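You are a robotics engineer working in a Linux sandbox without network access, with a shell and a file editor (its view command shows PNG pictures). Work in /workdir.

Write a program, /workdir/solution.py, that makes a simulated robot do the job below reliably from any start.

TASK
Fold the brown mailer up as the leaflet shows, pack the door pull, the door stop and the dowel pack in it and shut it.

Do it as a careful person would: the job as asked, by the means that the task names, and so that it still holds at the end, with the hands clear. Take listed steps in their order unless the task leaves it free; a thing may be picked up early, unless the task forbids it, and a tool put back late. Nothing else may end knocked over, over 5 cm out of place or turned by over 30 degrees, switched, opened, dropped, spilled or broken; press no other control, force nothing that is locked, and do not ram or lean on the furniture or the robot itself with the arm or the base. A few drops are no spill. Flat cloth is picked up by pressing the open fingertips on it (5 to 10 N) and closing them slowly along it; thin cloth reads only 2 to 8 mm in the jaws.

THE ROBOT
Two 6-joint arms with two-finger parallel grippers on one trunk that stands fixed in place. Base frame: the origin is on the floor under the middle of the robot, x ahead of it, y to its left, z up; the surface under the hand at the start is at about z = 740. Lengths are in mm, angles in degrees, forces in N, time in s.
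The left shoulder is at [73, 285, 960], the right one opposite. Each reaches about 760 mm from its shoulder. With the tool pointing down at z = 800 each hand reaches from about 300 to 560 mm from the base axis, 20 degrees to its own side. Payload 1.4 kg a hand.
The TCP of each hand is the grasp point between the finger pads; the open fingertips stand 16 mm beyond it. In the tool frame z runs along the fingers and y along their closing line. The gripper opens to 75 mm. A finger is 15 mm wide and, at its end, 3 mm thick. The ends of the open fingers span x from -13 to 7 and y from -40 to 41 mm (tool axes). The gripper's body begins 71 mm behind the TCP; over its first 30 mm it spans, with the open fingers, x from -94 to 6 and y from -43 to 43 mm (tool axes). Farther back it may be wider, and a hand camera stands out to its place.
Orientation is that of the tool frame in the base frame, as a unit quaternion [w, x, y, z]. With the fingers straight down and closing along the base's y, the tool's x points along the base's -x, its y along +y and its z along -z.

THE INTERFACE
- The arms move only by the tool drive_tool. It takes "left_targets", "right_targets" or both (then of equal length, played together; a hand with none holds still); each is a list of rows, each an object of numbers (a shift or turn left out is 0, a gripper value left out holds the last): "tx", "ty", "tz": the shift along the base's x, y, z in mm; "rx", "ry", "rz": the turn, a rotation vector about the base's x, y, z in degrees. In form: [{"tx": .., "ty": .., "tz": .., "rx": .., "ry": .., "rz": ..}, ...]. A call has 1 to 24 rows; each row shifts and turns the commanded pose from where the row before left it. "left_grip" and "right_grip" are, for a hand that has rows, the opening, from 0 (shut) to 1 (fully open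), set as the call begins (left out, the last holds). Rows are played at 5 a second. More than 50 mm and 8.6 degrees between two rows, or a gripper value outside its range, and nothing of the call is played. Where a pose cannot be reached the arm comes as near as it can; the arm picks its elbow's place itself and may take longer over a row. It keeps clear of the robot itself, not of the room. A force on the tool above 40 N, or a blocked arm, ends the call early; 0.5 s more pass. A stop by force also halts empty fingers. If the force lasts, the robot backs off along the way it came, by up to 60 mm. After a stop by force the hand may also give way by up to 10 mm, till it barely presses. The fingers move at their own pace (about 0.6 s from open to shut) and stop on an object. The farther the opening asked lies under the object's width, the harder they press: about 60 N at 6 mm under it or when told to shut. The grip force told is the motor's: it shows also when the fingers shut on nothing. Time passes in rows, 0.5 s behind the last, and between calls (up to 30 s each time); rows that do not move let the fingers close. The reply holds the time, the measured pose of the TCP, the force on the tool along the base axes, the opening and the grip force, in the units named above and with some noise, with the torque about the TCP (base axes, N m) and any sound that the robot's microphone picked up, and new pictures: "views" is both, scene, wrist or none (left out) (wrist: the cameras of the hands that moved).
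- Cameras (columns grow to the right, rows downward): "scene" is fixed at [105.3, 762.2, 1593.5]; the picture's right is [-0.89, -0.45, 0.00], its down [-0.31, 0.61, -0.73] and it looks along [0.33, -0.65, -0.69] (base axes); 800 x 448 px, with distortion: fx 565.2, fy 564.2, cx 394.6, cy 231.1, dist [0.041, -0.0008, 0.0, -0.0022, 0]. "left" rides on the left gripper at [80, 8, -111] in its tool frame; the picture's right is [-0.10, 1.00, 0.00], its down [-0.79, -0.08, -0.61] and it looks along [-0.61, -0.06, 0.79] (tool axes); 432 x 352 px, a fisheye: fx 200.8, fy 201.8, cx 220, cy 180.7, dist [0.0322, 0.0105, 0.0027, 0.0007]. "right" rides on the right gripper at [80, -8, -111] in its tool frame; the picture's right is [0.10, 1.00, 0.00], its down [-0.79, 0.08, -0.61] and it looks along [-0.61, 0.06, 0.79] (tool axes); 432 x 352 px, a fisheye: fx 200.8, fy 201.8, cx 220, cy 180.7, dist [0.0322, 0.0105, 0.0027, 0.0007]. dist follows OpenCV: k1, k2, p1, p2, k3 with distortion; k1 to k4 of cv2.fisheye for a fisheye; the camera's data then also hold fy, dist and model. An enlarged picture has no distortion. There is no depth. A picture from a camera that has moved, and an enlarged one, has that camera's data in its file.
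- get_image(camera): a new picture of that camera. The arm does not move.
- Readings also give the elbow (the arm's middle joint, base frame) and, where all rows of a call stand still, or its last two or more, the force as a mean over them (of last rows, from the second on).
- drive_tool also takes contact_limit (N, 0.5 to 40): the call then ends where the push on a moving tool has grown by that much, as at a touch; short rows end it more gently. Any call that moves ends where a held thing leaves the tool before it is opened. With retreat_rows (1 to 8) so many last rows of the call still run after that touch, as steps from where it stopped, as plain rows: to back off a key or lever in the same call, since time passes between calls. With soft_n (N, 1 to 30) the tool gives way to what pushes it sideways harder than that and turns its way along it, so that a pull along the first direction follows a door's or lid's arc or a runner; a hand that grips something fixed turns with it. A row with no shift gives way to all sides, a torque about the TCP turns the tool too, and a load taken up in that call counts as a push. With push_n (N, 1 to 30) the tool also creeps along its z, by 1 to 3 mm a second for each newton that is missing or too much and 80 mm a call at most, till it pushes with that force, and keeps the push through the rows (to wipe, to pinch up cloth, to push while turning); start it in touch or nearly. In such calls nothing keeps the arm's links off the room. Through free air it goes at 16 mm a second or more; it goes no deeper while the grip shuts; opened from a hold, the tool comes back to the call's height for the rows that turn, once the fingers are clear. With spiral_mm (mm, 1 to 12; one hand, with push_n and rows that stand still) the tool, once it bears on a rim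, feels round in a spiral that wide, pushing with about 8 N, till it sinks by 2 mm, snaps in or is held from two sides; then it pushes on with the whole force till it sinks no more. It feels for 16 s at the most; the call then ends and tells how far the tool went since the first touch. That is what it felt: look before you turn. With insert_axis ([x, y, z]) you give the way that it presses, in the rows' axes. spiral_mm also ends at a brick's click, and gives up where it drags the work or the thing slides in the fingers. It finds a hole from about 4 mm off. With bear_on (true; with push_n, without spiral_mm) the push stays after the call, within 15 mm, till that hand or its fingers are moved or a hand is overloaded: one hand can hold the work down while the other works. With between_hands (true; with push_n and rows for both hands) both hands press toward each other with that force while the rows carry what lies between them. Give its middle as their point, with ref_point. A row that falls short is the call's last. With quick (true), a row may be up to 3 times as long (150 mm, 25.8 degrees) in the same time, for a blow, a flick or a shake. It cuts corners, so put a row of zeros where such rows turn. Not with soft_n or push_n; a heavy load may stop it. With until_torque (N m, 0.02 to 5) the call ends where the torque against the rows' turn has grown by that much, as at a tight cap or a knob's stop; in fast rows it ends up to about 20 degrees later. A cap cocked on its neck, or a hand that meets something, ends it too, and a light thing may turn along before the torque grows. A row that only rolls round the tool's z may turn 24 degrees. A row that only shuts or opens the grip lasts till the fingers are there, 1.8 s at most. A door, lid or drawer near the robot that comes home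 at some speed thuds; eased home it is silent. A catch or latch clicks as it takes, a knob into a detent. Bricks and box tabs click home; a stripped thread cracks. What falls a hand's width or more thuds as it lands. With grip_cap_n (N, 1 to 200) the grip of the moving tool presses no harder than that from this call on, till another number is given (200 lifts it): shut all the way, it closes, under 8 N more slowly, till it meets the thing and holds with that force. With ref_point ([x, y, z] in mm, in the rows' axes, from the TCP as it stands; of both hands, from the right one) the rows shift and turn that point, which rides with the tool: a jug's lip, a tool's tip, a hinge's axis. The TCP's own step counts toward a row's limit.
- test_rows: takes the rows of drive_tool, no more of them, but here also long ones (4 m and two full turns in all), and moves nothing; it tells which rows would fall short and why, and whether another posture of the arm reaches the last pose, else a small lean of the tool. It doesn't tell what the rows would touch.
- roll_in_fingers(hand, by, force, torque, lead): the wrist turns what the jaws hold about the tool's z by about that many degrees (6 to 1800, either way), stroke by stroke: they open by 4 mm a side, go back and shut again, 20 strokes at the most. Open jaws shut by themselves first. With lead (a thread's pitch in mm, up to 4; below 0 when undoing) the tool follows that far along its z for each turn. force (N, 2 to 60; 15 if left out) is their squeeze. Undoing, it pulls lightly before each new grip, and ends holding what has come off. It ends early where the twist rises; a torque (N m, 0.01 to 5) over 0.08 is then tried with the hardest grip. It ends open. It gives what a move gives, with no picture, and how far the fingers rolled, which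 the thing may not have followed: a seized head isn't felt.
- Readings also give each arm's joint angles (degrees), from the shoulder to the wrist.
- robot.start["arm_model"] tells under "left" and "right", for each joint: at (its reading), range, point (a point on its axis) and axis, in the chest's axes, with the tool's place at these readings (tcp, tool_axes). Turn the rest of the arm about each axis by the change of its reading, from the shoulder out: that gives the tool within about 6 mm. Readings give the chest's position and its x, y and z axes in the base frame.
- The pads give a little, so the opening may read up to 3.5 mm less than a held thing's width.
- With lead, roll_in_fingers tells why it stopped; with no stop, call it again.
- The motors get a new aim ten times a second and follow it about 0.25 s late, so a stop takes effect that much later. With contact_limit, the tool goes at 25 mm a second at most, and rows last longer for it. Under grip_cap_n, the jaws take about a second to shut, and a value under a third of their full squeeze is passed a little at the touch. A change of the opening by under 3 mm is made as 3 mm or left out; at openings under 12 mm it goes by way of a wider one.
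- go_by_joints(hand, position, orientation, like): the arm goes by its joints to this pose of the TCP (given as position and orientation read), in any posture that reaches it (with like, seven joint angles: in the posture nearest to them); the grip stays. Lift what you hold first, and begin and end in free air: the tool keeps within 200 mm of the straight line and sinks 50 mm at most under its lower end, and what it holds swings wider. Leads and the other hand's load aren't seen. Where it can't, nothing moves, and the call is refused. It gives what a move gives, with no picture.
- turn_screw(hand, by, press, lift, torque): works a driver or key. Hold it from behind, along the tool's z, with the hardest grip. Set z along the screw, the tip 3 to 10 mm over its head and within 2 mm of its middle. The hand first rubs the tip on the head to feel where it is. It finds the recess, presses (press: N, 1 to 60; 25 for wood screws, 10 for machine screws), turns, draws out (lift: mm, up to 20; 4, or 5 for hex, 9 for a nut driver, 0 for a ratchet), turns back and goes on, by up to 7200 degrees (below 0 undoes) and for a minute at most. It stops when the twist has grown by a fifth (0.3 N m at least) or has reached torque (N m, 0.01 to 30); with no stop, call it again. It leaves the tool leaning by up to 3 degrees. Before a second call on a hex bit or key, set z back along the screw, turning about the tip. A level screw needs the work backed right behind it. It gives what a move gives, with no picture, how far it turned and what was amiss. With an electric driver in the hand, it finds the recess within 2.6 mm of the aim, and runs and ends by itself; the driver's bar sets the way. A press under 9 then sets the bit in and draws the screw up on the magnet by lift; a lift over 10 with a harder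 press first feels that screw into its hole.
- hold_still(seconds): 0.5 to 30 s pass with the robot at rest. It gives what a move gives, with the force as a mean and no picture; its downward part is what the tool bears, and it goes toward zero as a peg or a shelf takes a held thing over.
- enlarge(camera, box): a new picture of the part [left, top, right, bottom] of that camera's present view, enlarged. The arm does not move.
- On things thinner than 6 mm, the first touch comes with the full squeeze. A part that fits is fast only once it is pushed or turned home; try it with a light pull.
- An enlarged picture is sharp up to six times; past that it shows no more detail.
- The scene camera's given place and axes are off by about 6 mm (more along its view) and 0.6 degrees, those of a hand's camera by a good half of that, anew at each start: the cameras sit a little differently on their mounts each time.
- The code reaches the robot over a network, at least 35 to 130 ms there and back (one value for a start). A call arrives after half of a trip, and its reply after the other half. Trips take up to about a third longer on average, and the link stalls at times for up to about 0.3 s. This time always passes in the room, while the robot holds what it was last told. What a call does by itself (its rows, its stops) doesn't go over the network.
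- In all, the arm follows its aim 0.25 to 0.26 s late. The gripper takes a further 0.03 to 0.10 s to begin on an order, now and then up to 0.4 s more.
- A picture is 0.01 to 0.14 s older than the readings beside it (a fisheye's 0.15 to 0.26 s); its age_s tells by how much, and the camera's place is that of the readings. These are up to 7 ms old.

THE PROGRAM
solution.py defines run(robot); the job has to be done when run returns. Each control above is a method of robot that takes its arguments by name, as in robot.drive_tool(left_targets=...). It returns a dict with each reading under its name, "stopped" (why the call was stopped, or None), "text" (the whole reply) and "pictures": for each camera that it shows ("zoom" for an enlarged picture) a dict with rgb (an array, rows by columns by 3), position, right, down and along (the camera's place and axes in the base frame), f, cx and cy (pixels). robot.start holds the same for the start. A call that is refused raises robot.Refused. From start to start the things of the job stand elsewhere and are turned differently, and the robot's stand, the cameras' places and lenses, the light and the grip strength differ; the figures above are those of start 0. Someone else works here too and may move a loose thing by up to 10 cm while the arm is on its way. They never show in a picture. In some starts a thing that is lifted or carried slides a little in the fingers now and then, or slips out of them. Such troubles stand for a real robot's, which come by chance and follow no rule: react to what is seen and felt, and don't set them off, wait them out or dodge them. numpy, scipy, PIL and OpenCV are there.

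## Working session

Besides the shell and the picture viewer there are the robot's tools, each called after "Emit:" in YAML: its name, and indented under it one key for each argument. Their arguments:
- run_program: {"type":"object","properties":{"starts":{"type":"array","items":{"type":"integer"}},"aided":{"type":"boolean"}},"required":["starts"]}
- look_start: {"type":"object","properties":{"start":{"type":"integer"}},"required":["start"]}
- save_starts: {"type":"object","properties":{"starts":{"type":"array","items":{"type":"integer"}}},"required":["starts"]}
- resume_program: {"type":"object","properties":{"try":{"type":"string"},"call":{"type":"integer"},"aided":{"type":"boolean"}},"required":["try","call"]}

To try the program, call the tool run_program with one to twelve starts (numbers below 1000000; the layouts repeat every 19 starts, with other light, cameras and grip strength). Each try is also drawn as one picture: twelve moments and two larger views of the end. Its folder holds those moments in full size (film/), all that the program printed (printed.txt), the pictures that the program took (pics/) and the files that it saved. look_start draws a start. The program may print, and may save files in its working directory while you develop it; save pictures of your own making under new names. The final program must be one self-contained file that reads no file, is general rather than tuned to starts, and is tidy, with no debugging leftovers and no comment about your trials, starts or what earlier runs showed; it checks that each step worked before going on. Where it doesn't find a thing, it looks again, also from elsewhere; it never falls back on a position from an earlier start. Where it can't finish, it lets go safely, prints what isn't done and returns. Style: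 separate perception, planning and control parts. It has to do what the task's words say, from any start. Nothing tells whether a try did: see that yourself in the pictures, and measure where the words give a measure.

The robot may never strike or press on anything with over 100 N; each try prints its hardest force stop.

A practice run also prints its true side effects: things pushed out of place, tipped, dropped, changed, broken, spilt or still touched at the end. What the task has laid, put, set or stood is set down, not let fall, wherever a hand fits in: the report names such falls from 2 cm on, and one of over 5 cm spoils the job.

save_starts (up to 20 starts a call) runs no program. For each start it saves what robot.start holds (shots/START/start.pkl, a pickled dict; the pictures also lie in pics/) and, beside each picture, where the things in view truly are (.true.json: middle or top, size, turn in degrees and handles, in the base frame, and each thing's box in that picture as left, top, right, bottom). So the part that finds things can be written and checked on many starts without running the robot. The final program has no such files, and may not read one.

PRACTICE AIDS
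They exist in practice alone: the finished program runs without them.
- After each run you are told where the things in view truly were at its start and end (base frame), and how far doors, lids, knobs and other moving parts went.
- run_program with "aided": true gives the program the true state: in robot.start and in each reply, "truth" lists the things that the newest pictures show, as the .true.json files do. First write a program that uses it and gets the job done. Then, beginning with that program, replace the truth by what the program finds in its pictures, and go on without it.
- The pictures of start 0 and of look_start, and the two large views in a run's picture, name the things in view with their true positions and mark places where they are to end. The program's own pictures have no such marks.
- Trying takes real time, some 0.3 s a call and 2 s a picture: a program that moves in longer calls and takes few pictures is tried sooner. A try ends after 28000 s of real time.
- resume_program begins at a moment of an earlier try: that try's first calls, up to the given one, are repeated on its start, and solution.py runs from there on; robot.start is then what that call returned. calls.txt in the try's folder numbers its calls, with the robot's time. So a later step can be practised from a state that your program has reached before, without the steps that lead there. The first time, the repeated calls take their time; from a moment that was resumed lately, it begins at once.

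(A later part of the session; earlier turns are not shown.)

View /workdir/tmp/ends113.png

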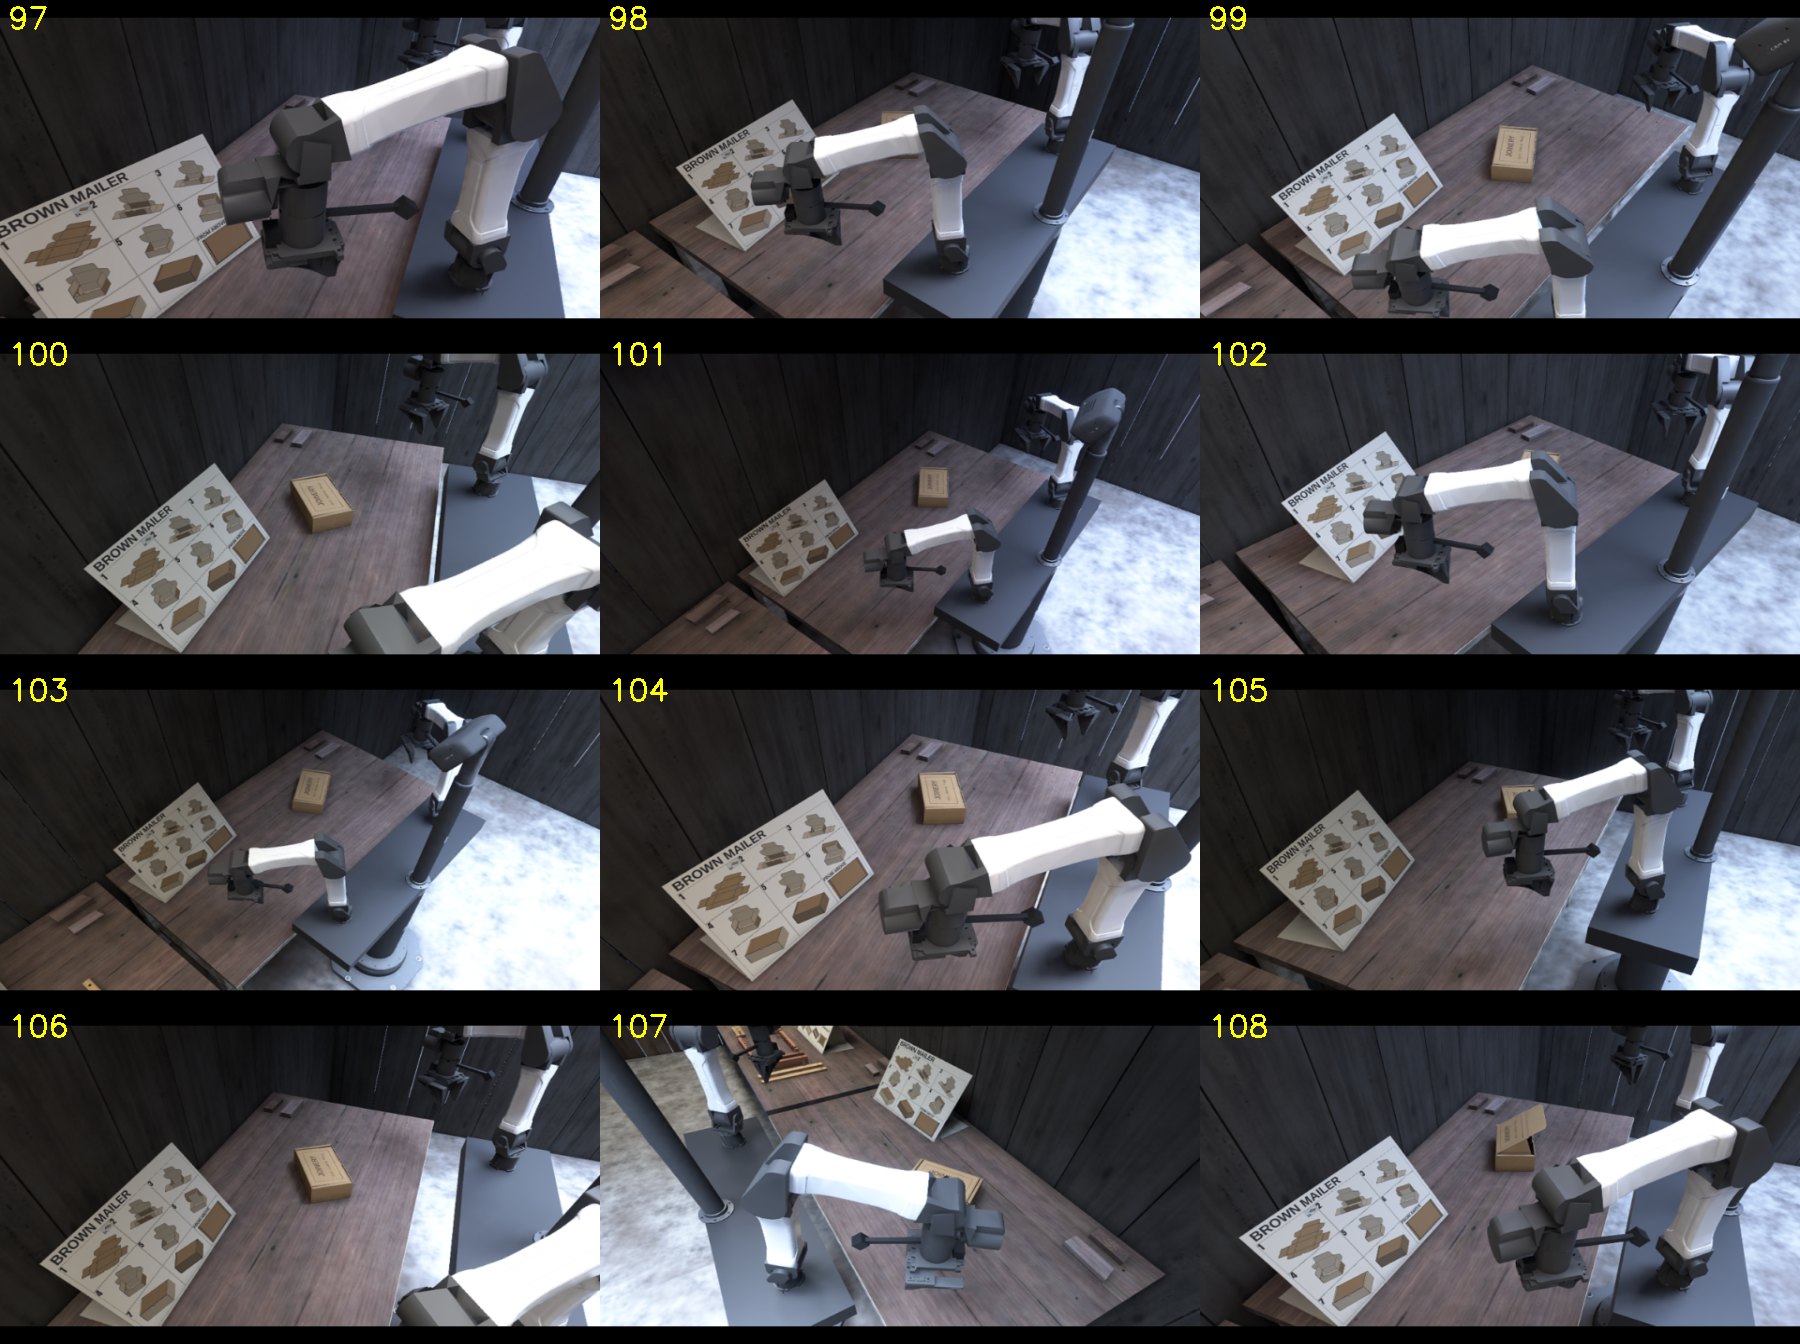

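View /workdir/tmp/ins113.png

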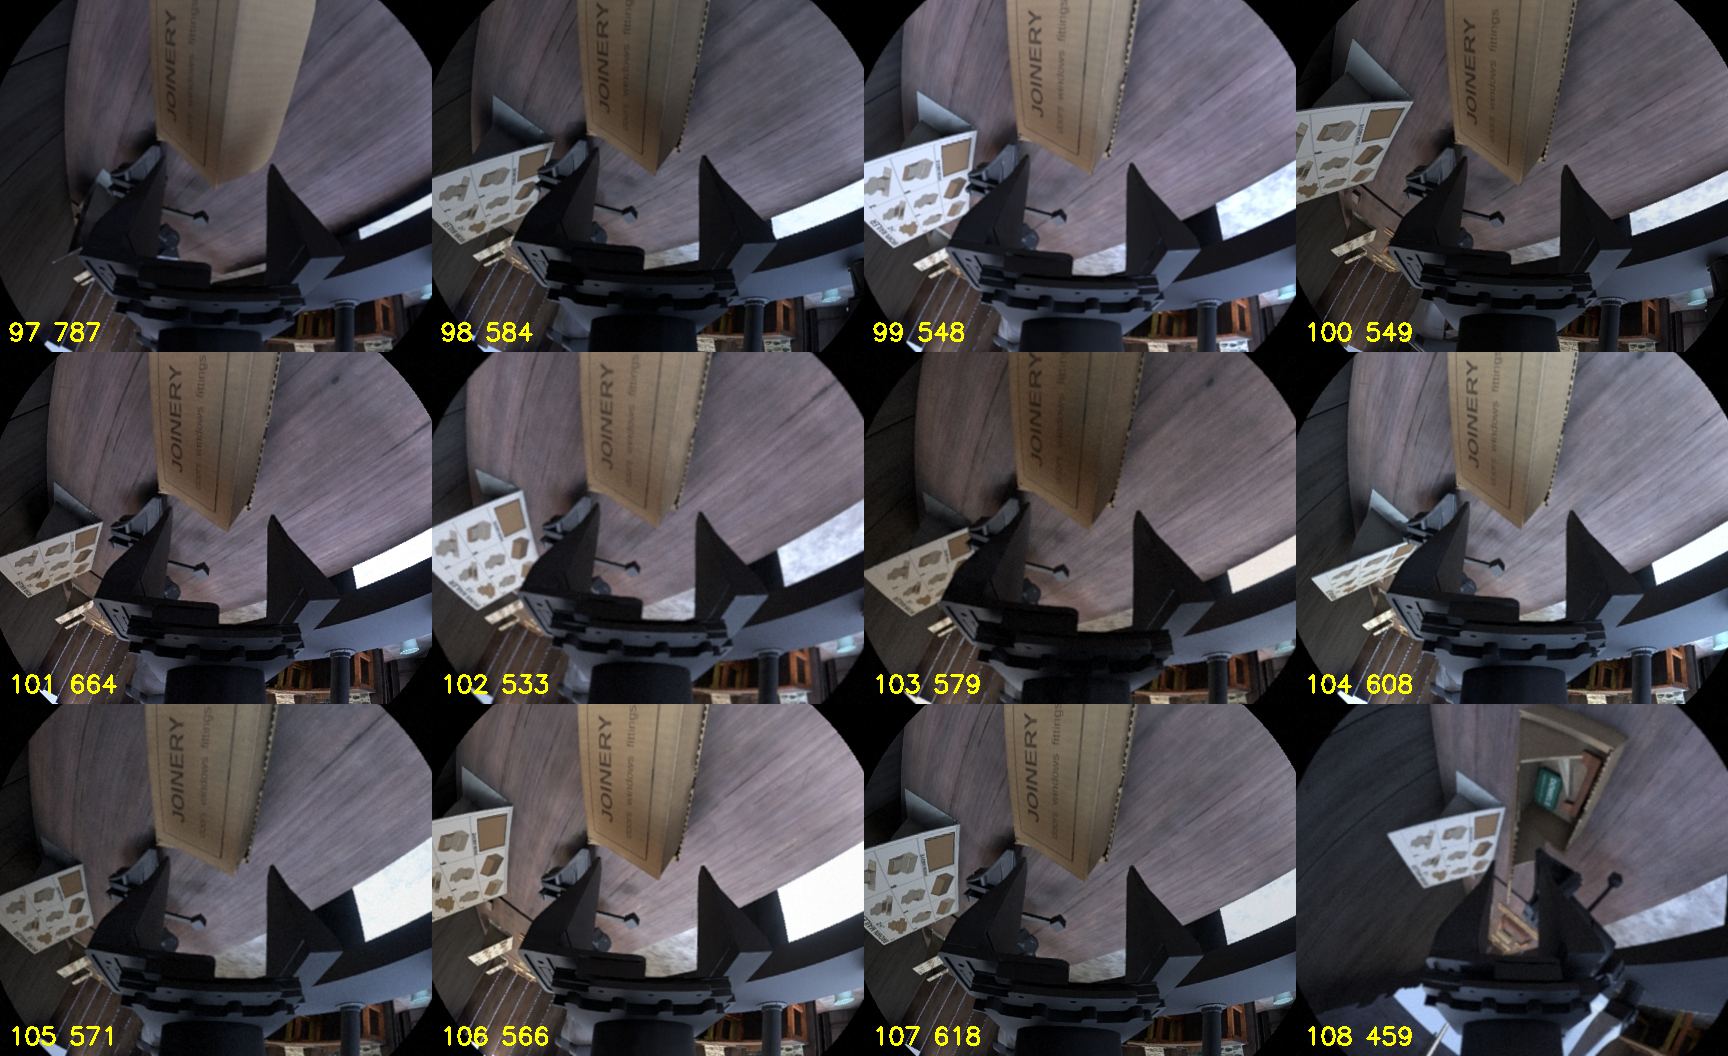

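```bash
cd /workdir; python3 - <<'EOF'
import cv2,numpy as np,glob
ins=[]
for s in range(97,109):
    F=sorted(glob.glob(f'runs/113_start{s}/pics/*_right.png'));pick=None
    for f in F[::-1][:30]:
        p=cv2.imread(f);h=cv2.cvtColor(p,cv2.COLOR_BGR2HSV)
        g=(h[...,0]>65)&(h[...,0]<95)&(h[...,1]>110)&(h[...,2]>35)
        if g[:200,120:330].sum()>120: pick=f;break
    p=cv2.imread(pick or F[-1]);p=cv2.resize(p[:200,100:340],None,fx=1.8,fy=1.8,interpolation=cv2.INTER_CUBIC)
    p=(255*(p/255.)**0.7).astype(np.uint8)
    cv2.putText(p,f'{s} {(pick or "/none").split("/")[-1][:4]}',(8,350),0,0.8,(0,255,255),2);ins.append(p)
cv2.imwrite('tmp/ins113.png',np.vstack([np.hstack(ins[i:i+4]) for i in range(0,12,4)]))
EOF
```

```text
(no output)
```

View /workdir/tmp/ins113.png

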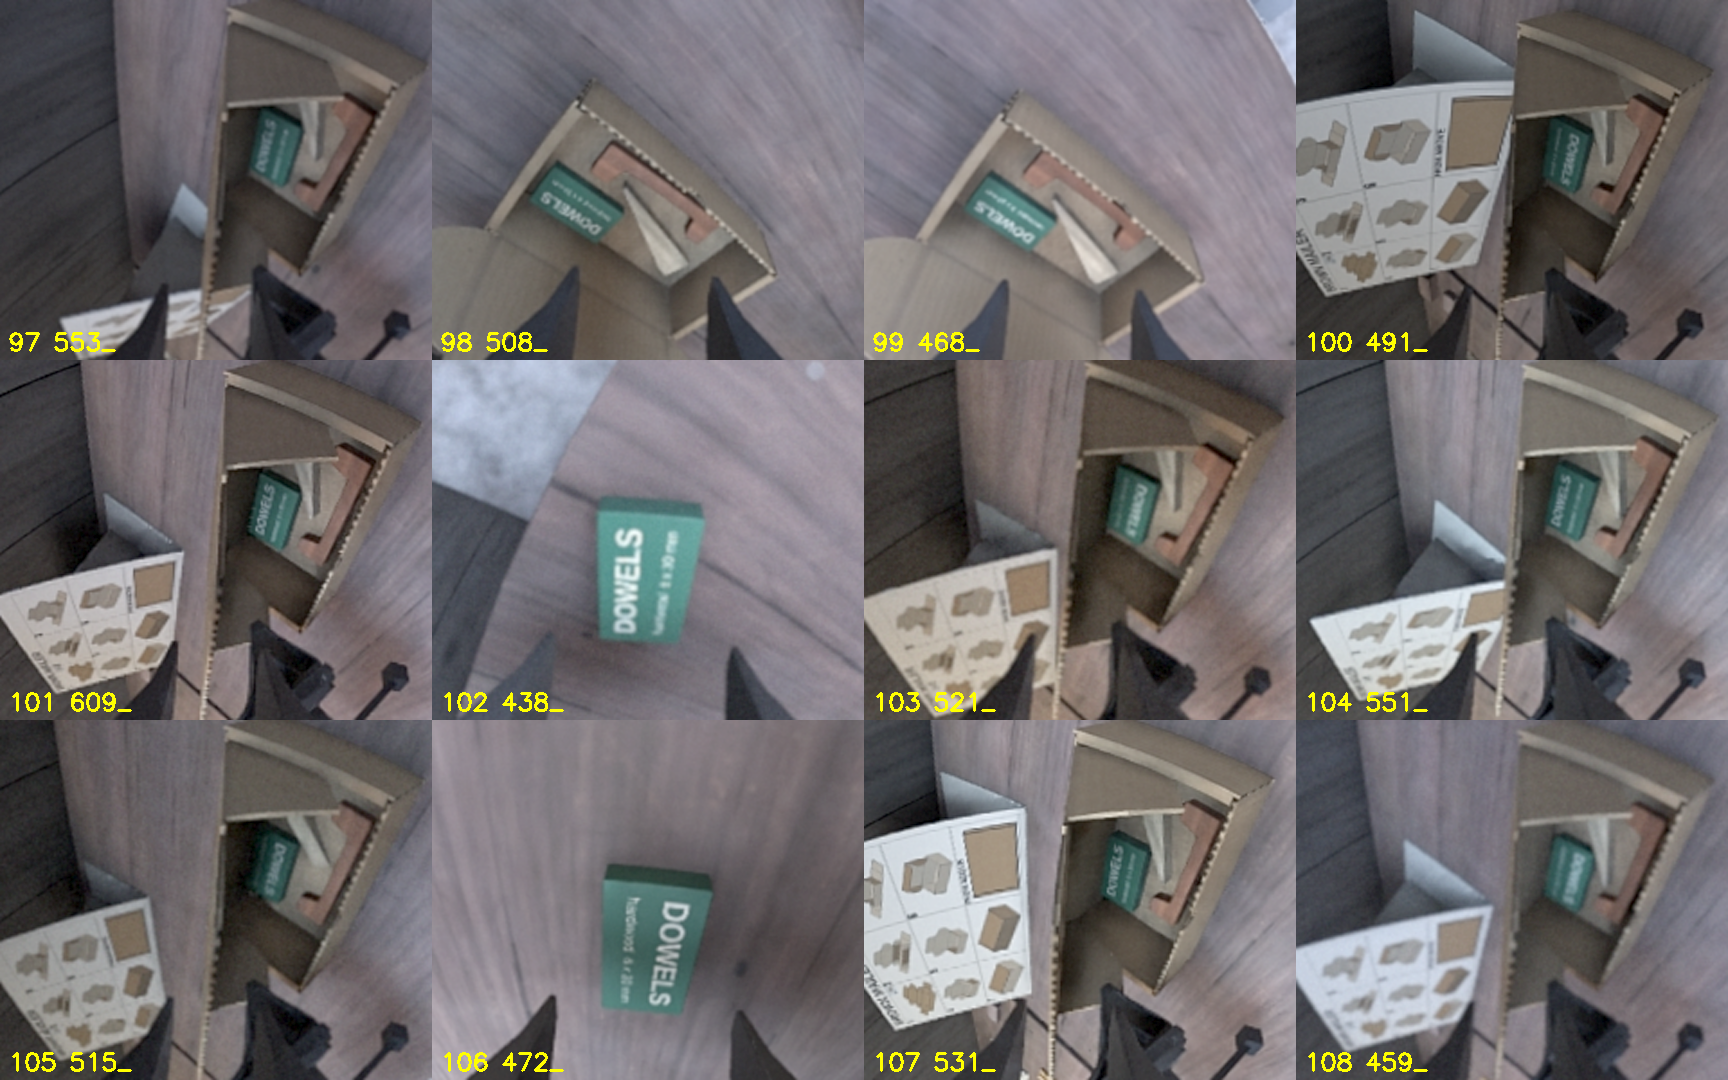

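```bash
cd /workdir; python3 - <<'EOF'
import cv2,numpy as np,glob
rows=[]
for s,n in ((102,438),(106,472)):
    F=[f for f in sorted(glob.glob(f'runs/113_start{s}/pics/*_right.png')) if int(f.split('/')[-1].split('_')[0])>n][:3]
    rows.append(np.hstack([(255*(cv2.resize(cv2.imread(f),None,fx=1.3,fy=1.3)/255.)**0.7).astype(np.uint8) for f in F]))
cv2.imwrite('tmp/ins113b.png',np.vstack(rows))
EOF
```

```text
(no output)
```

View /workdir/tmp/ins113b.png

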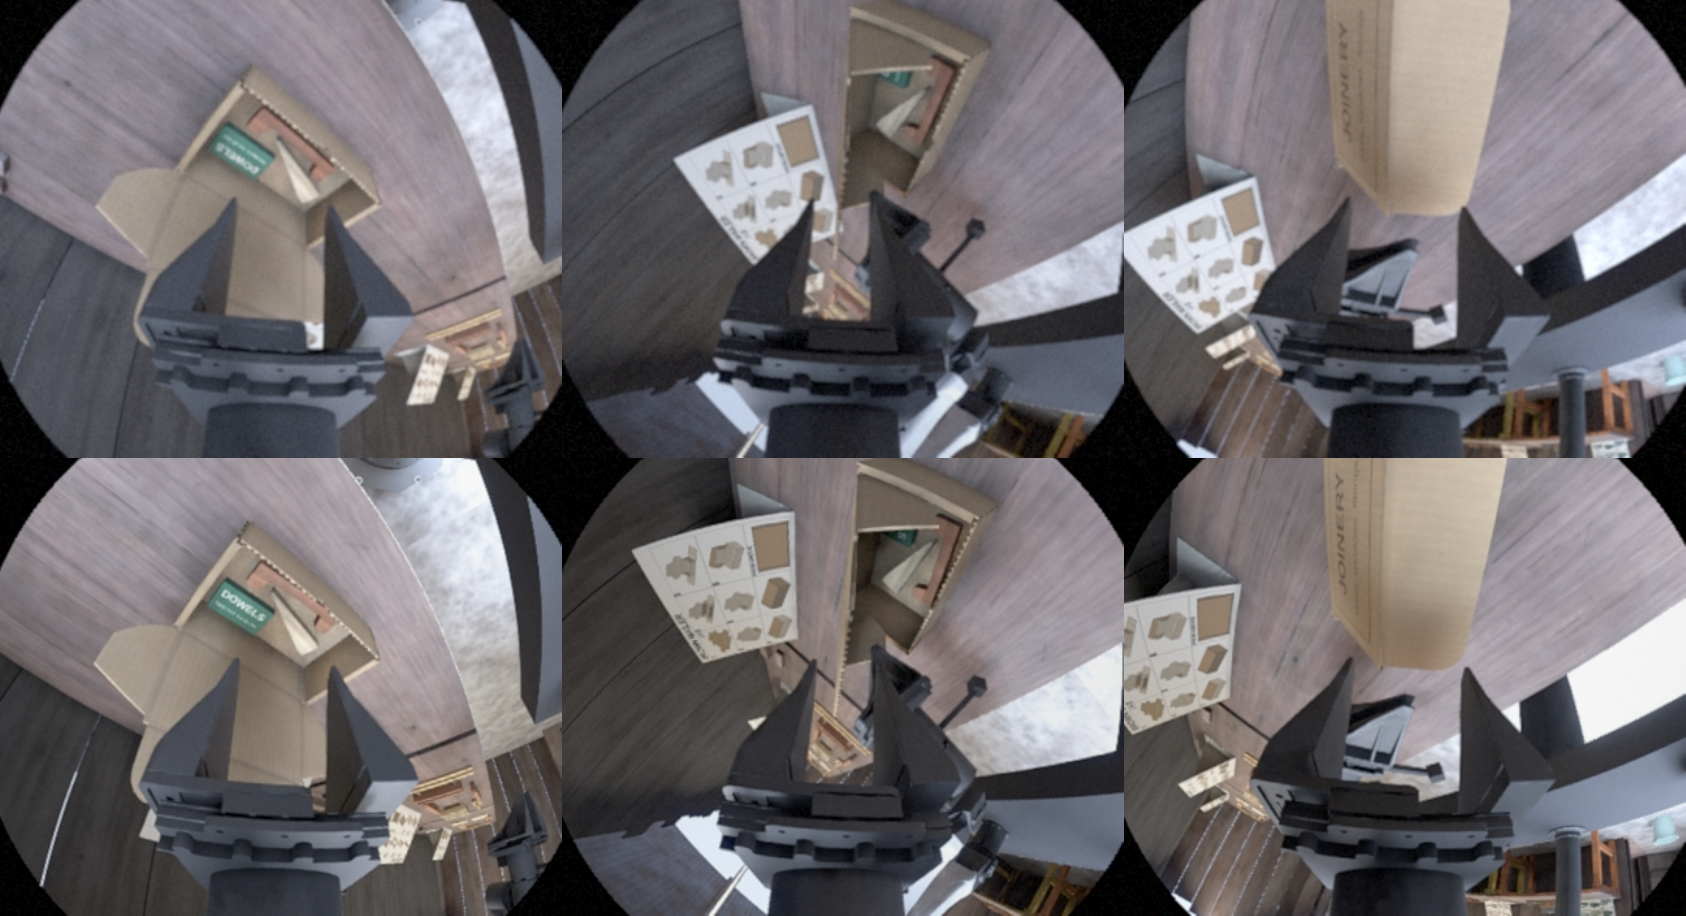

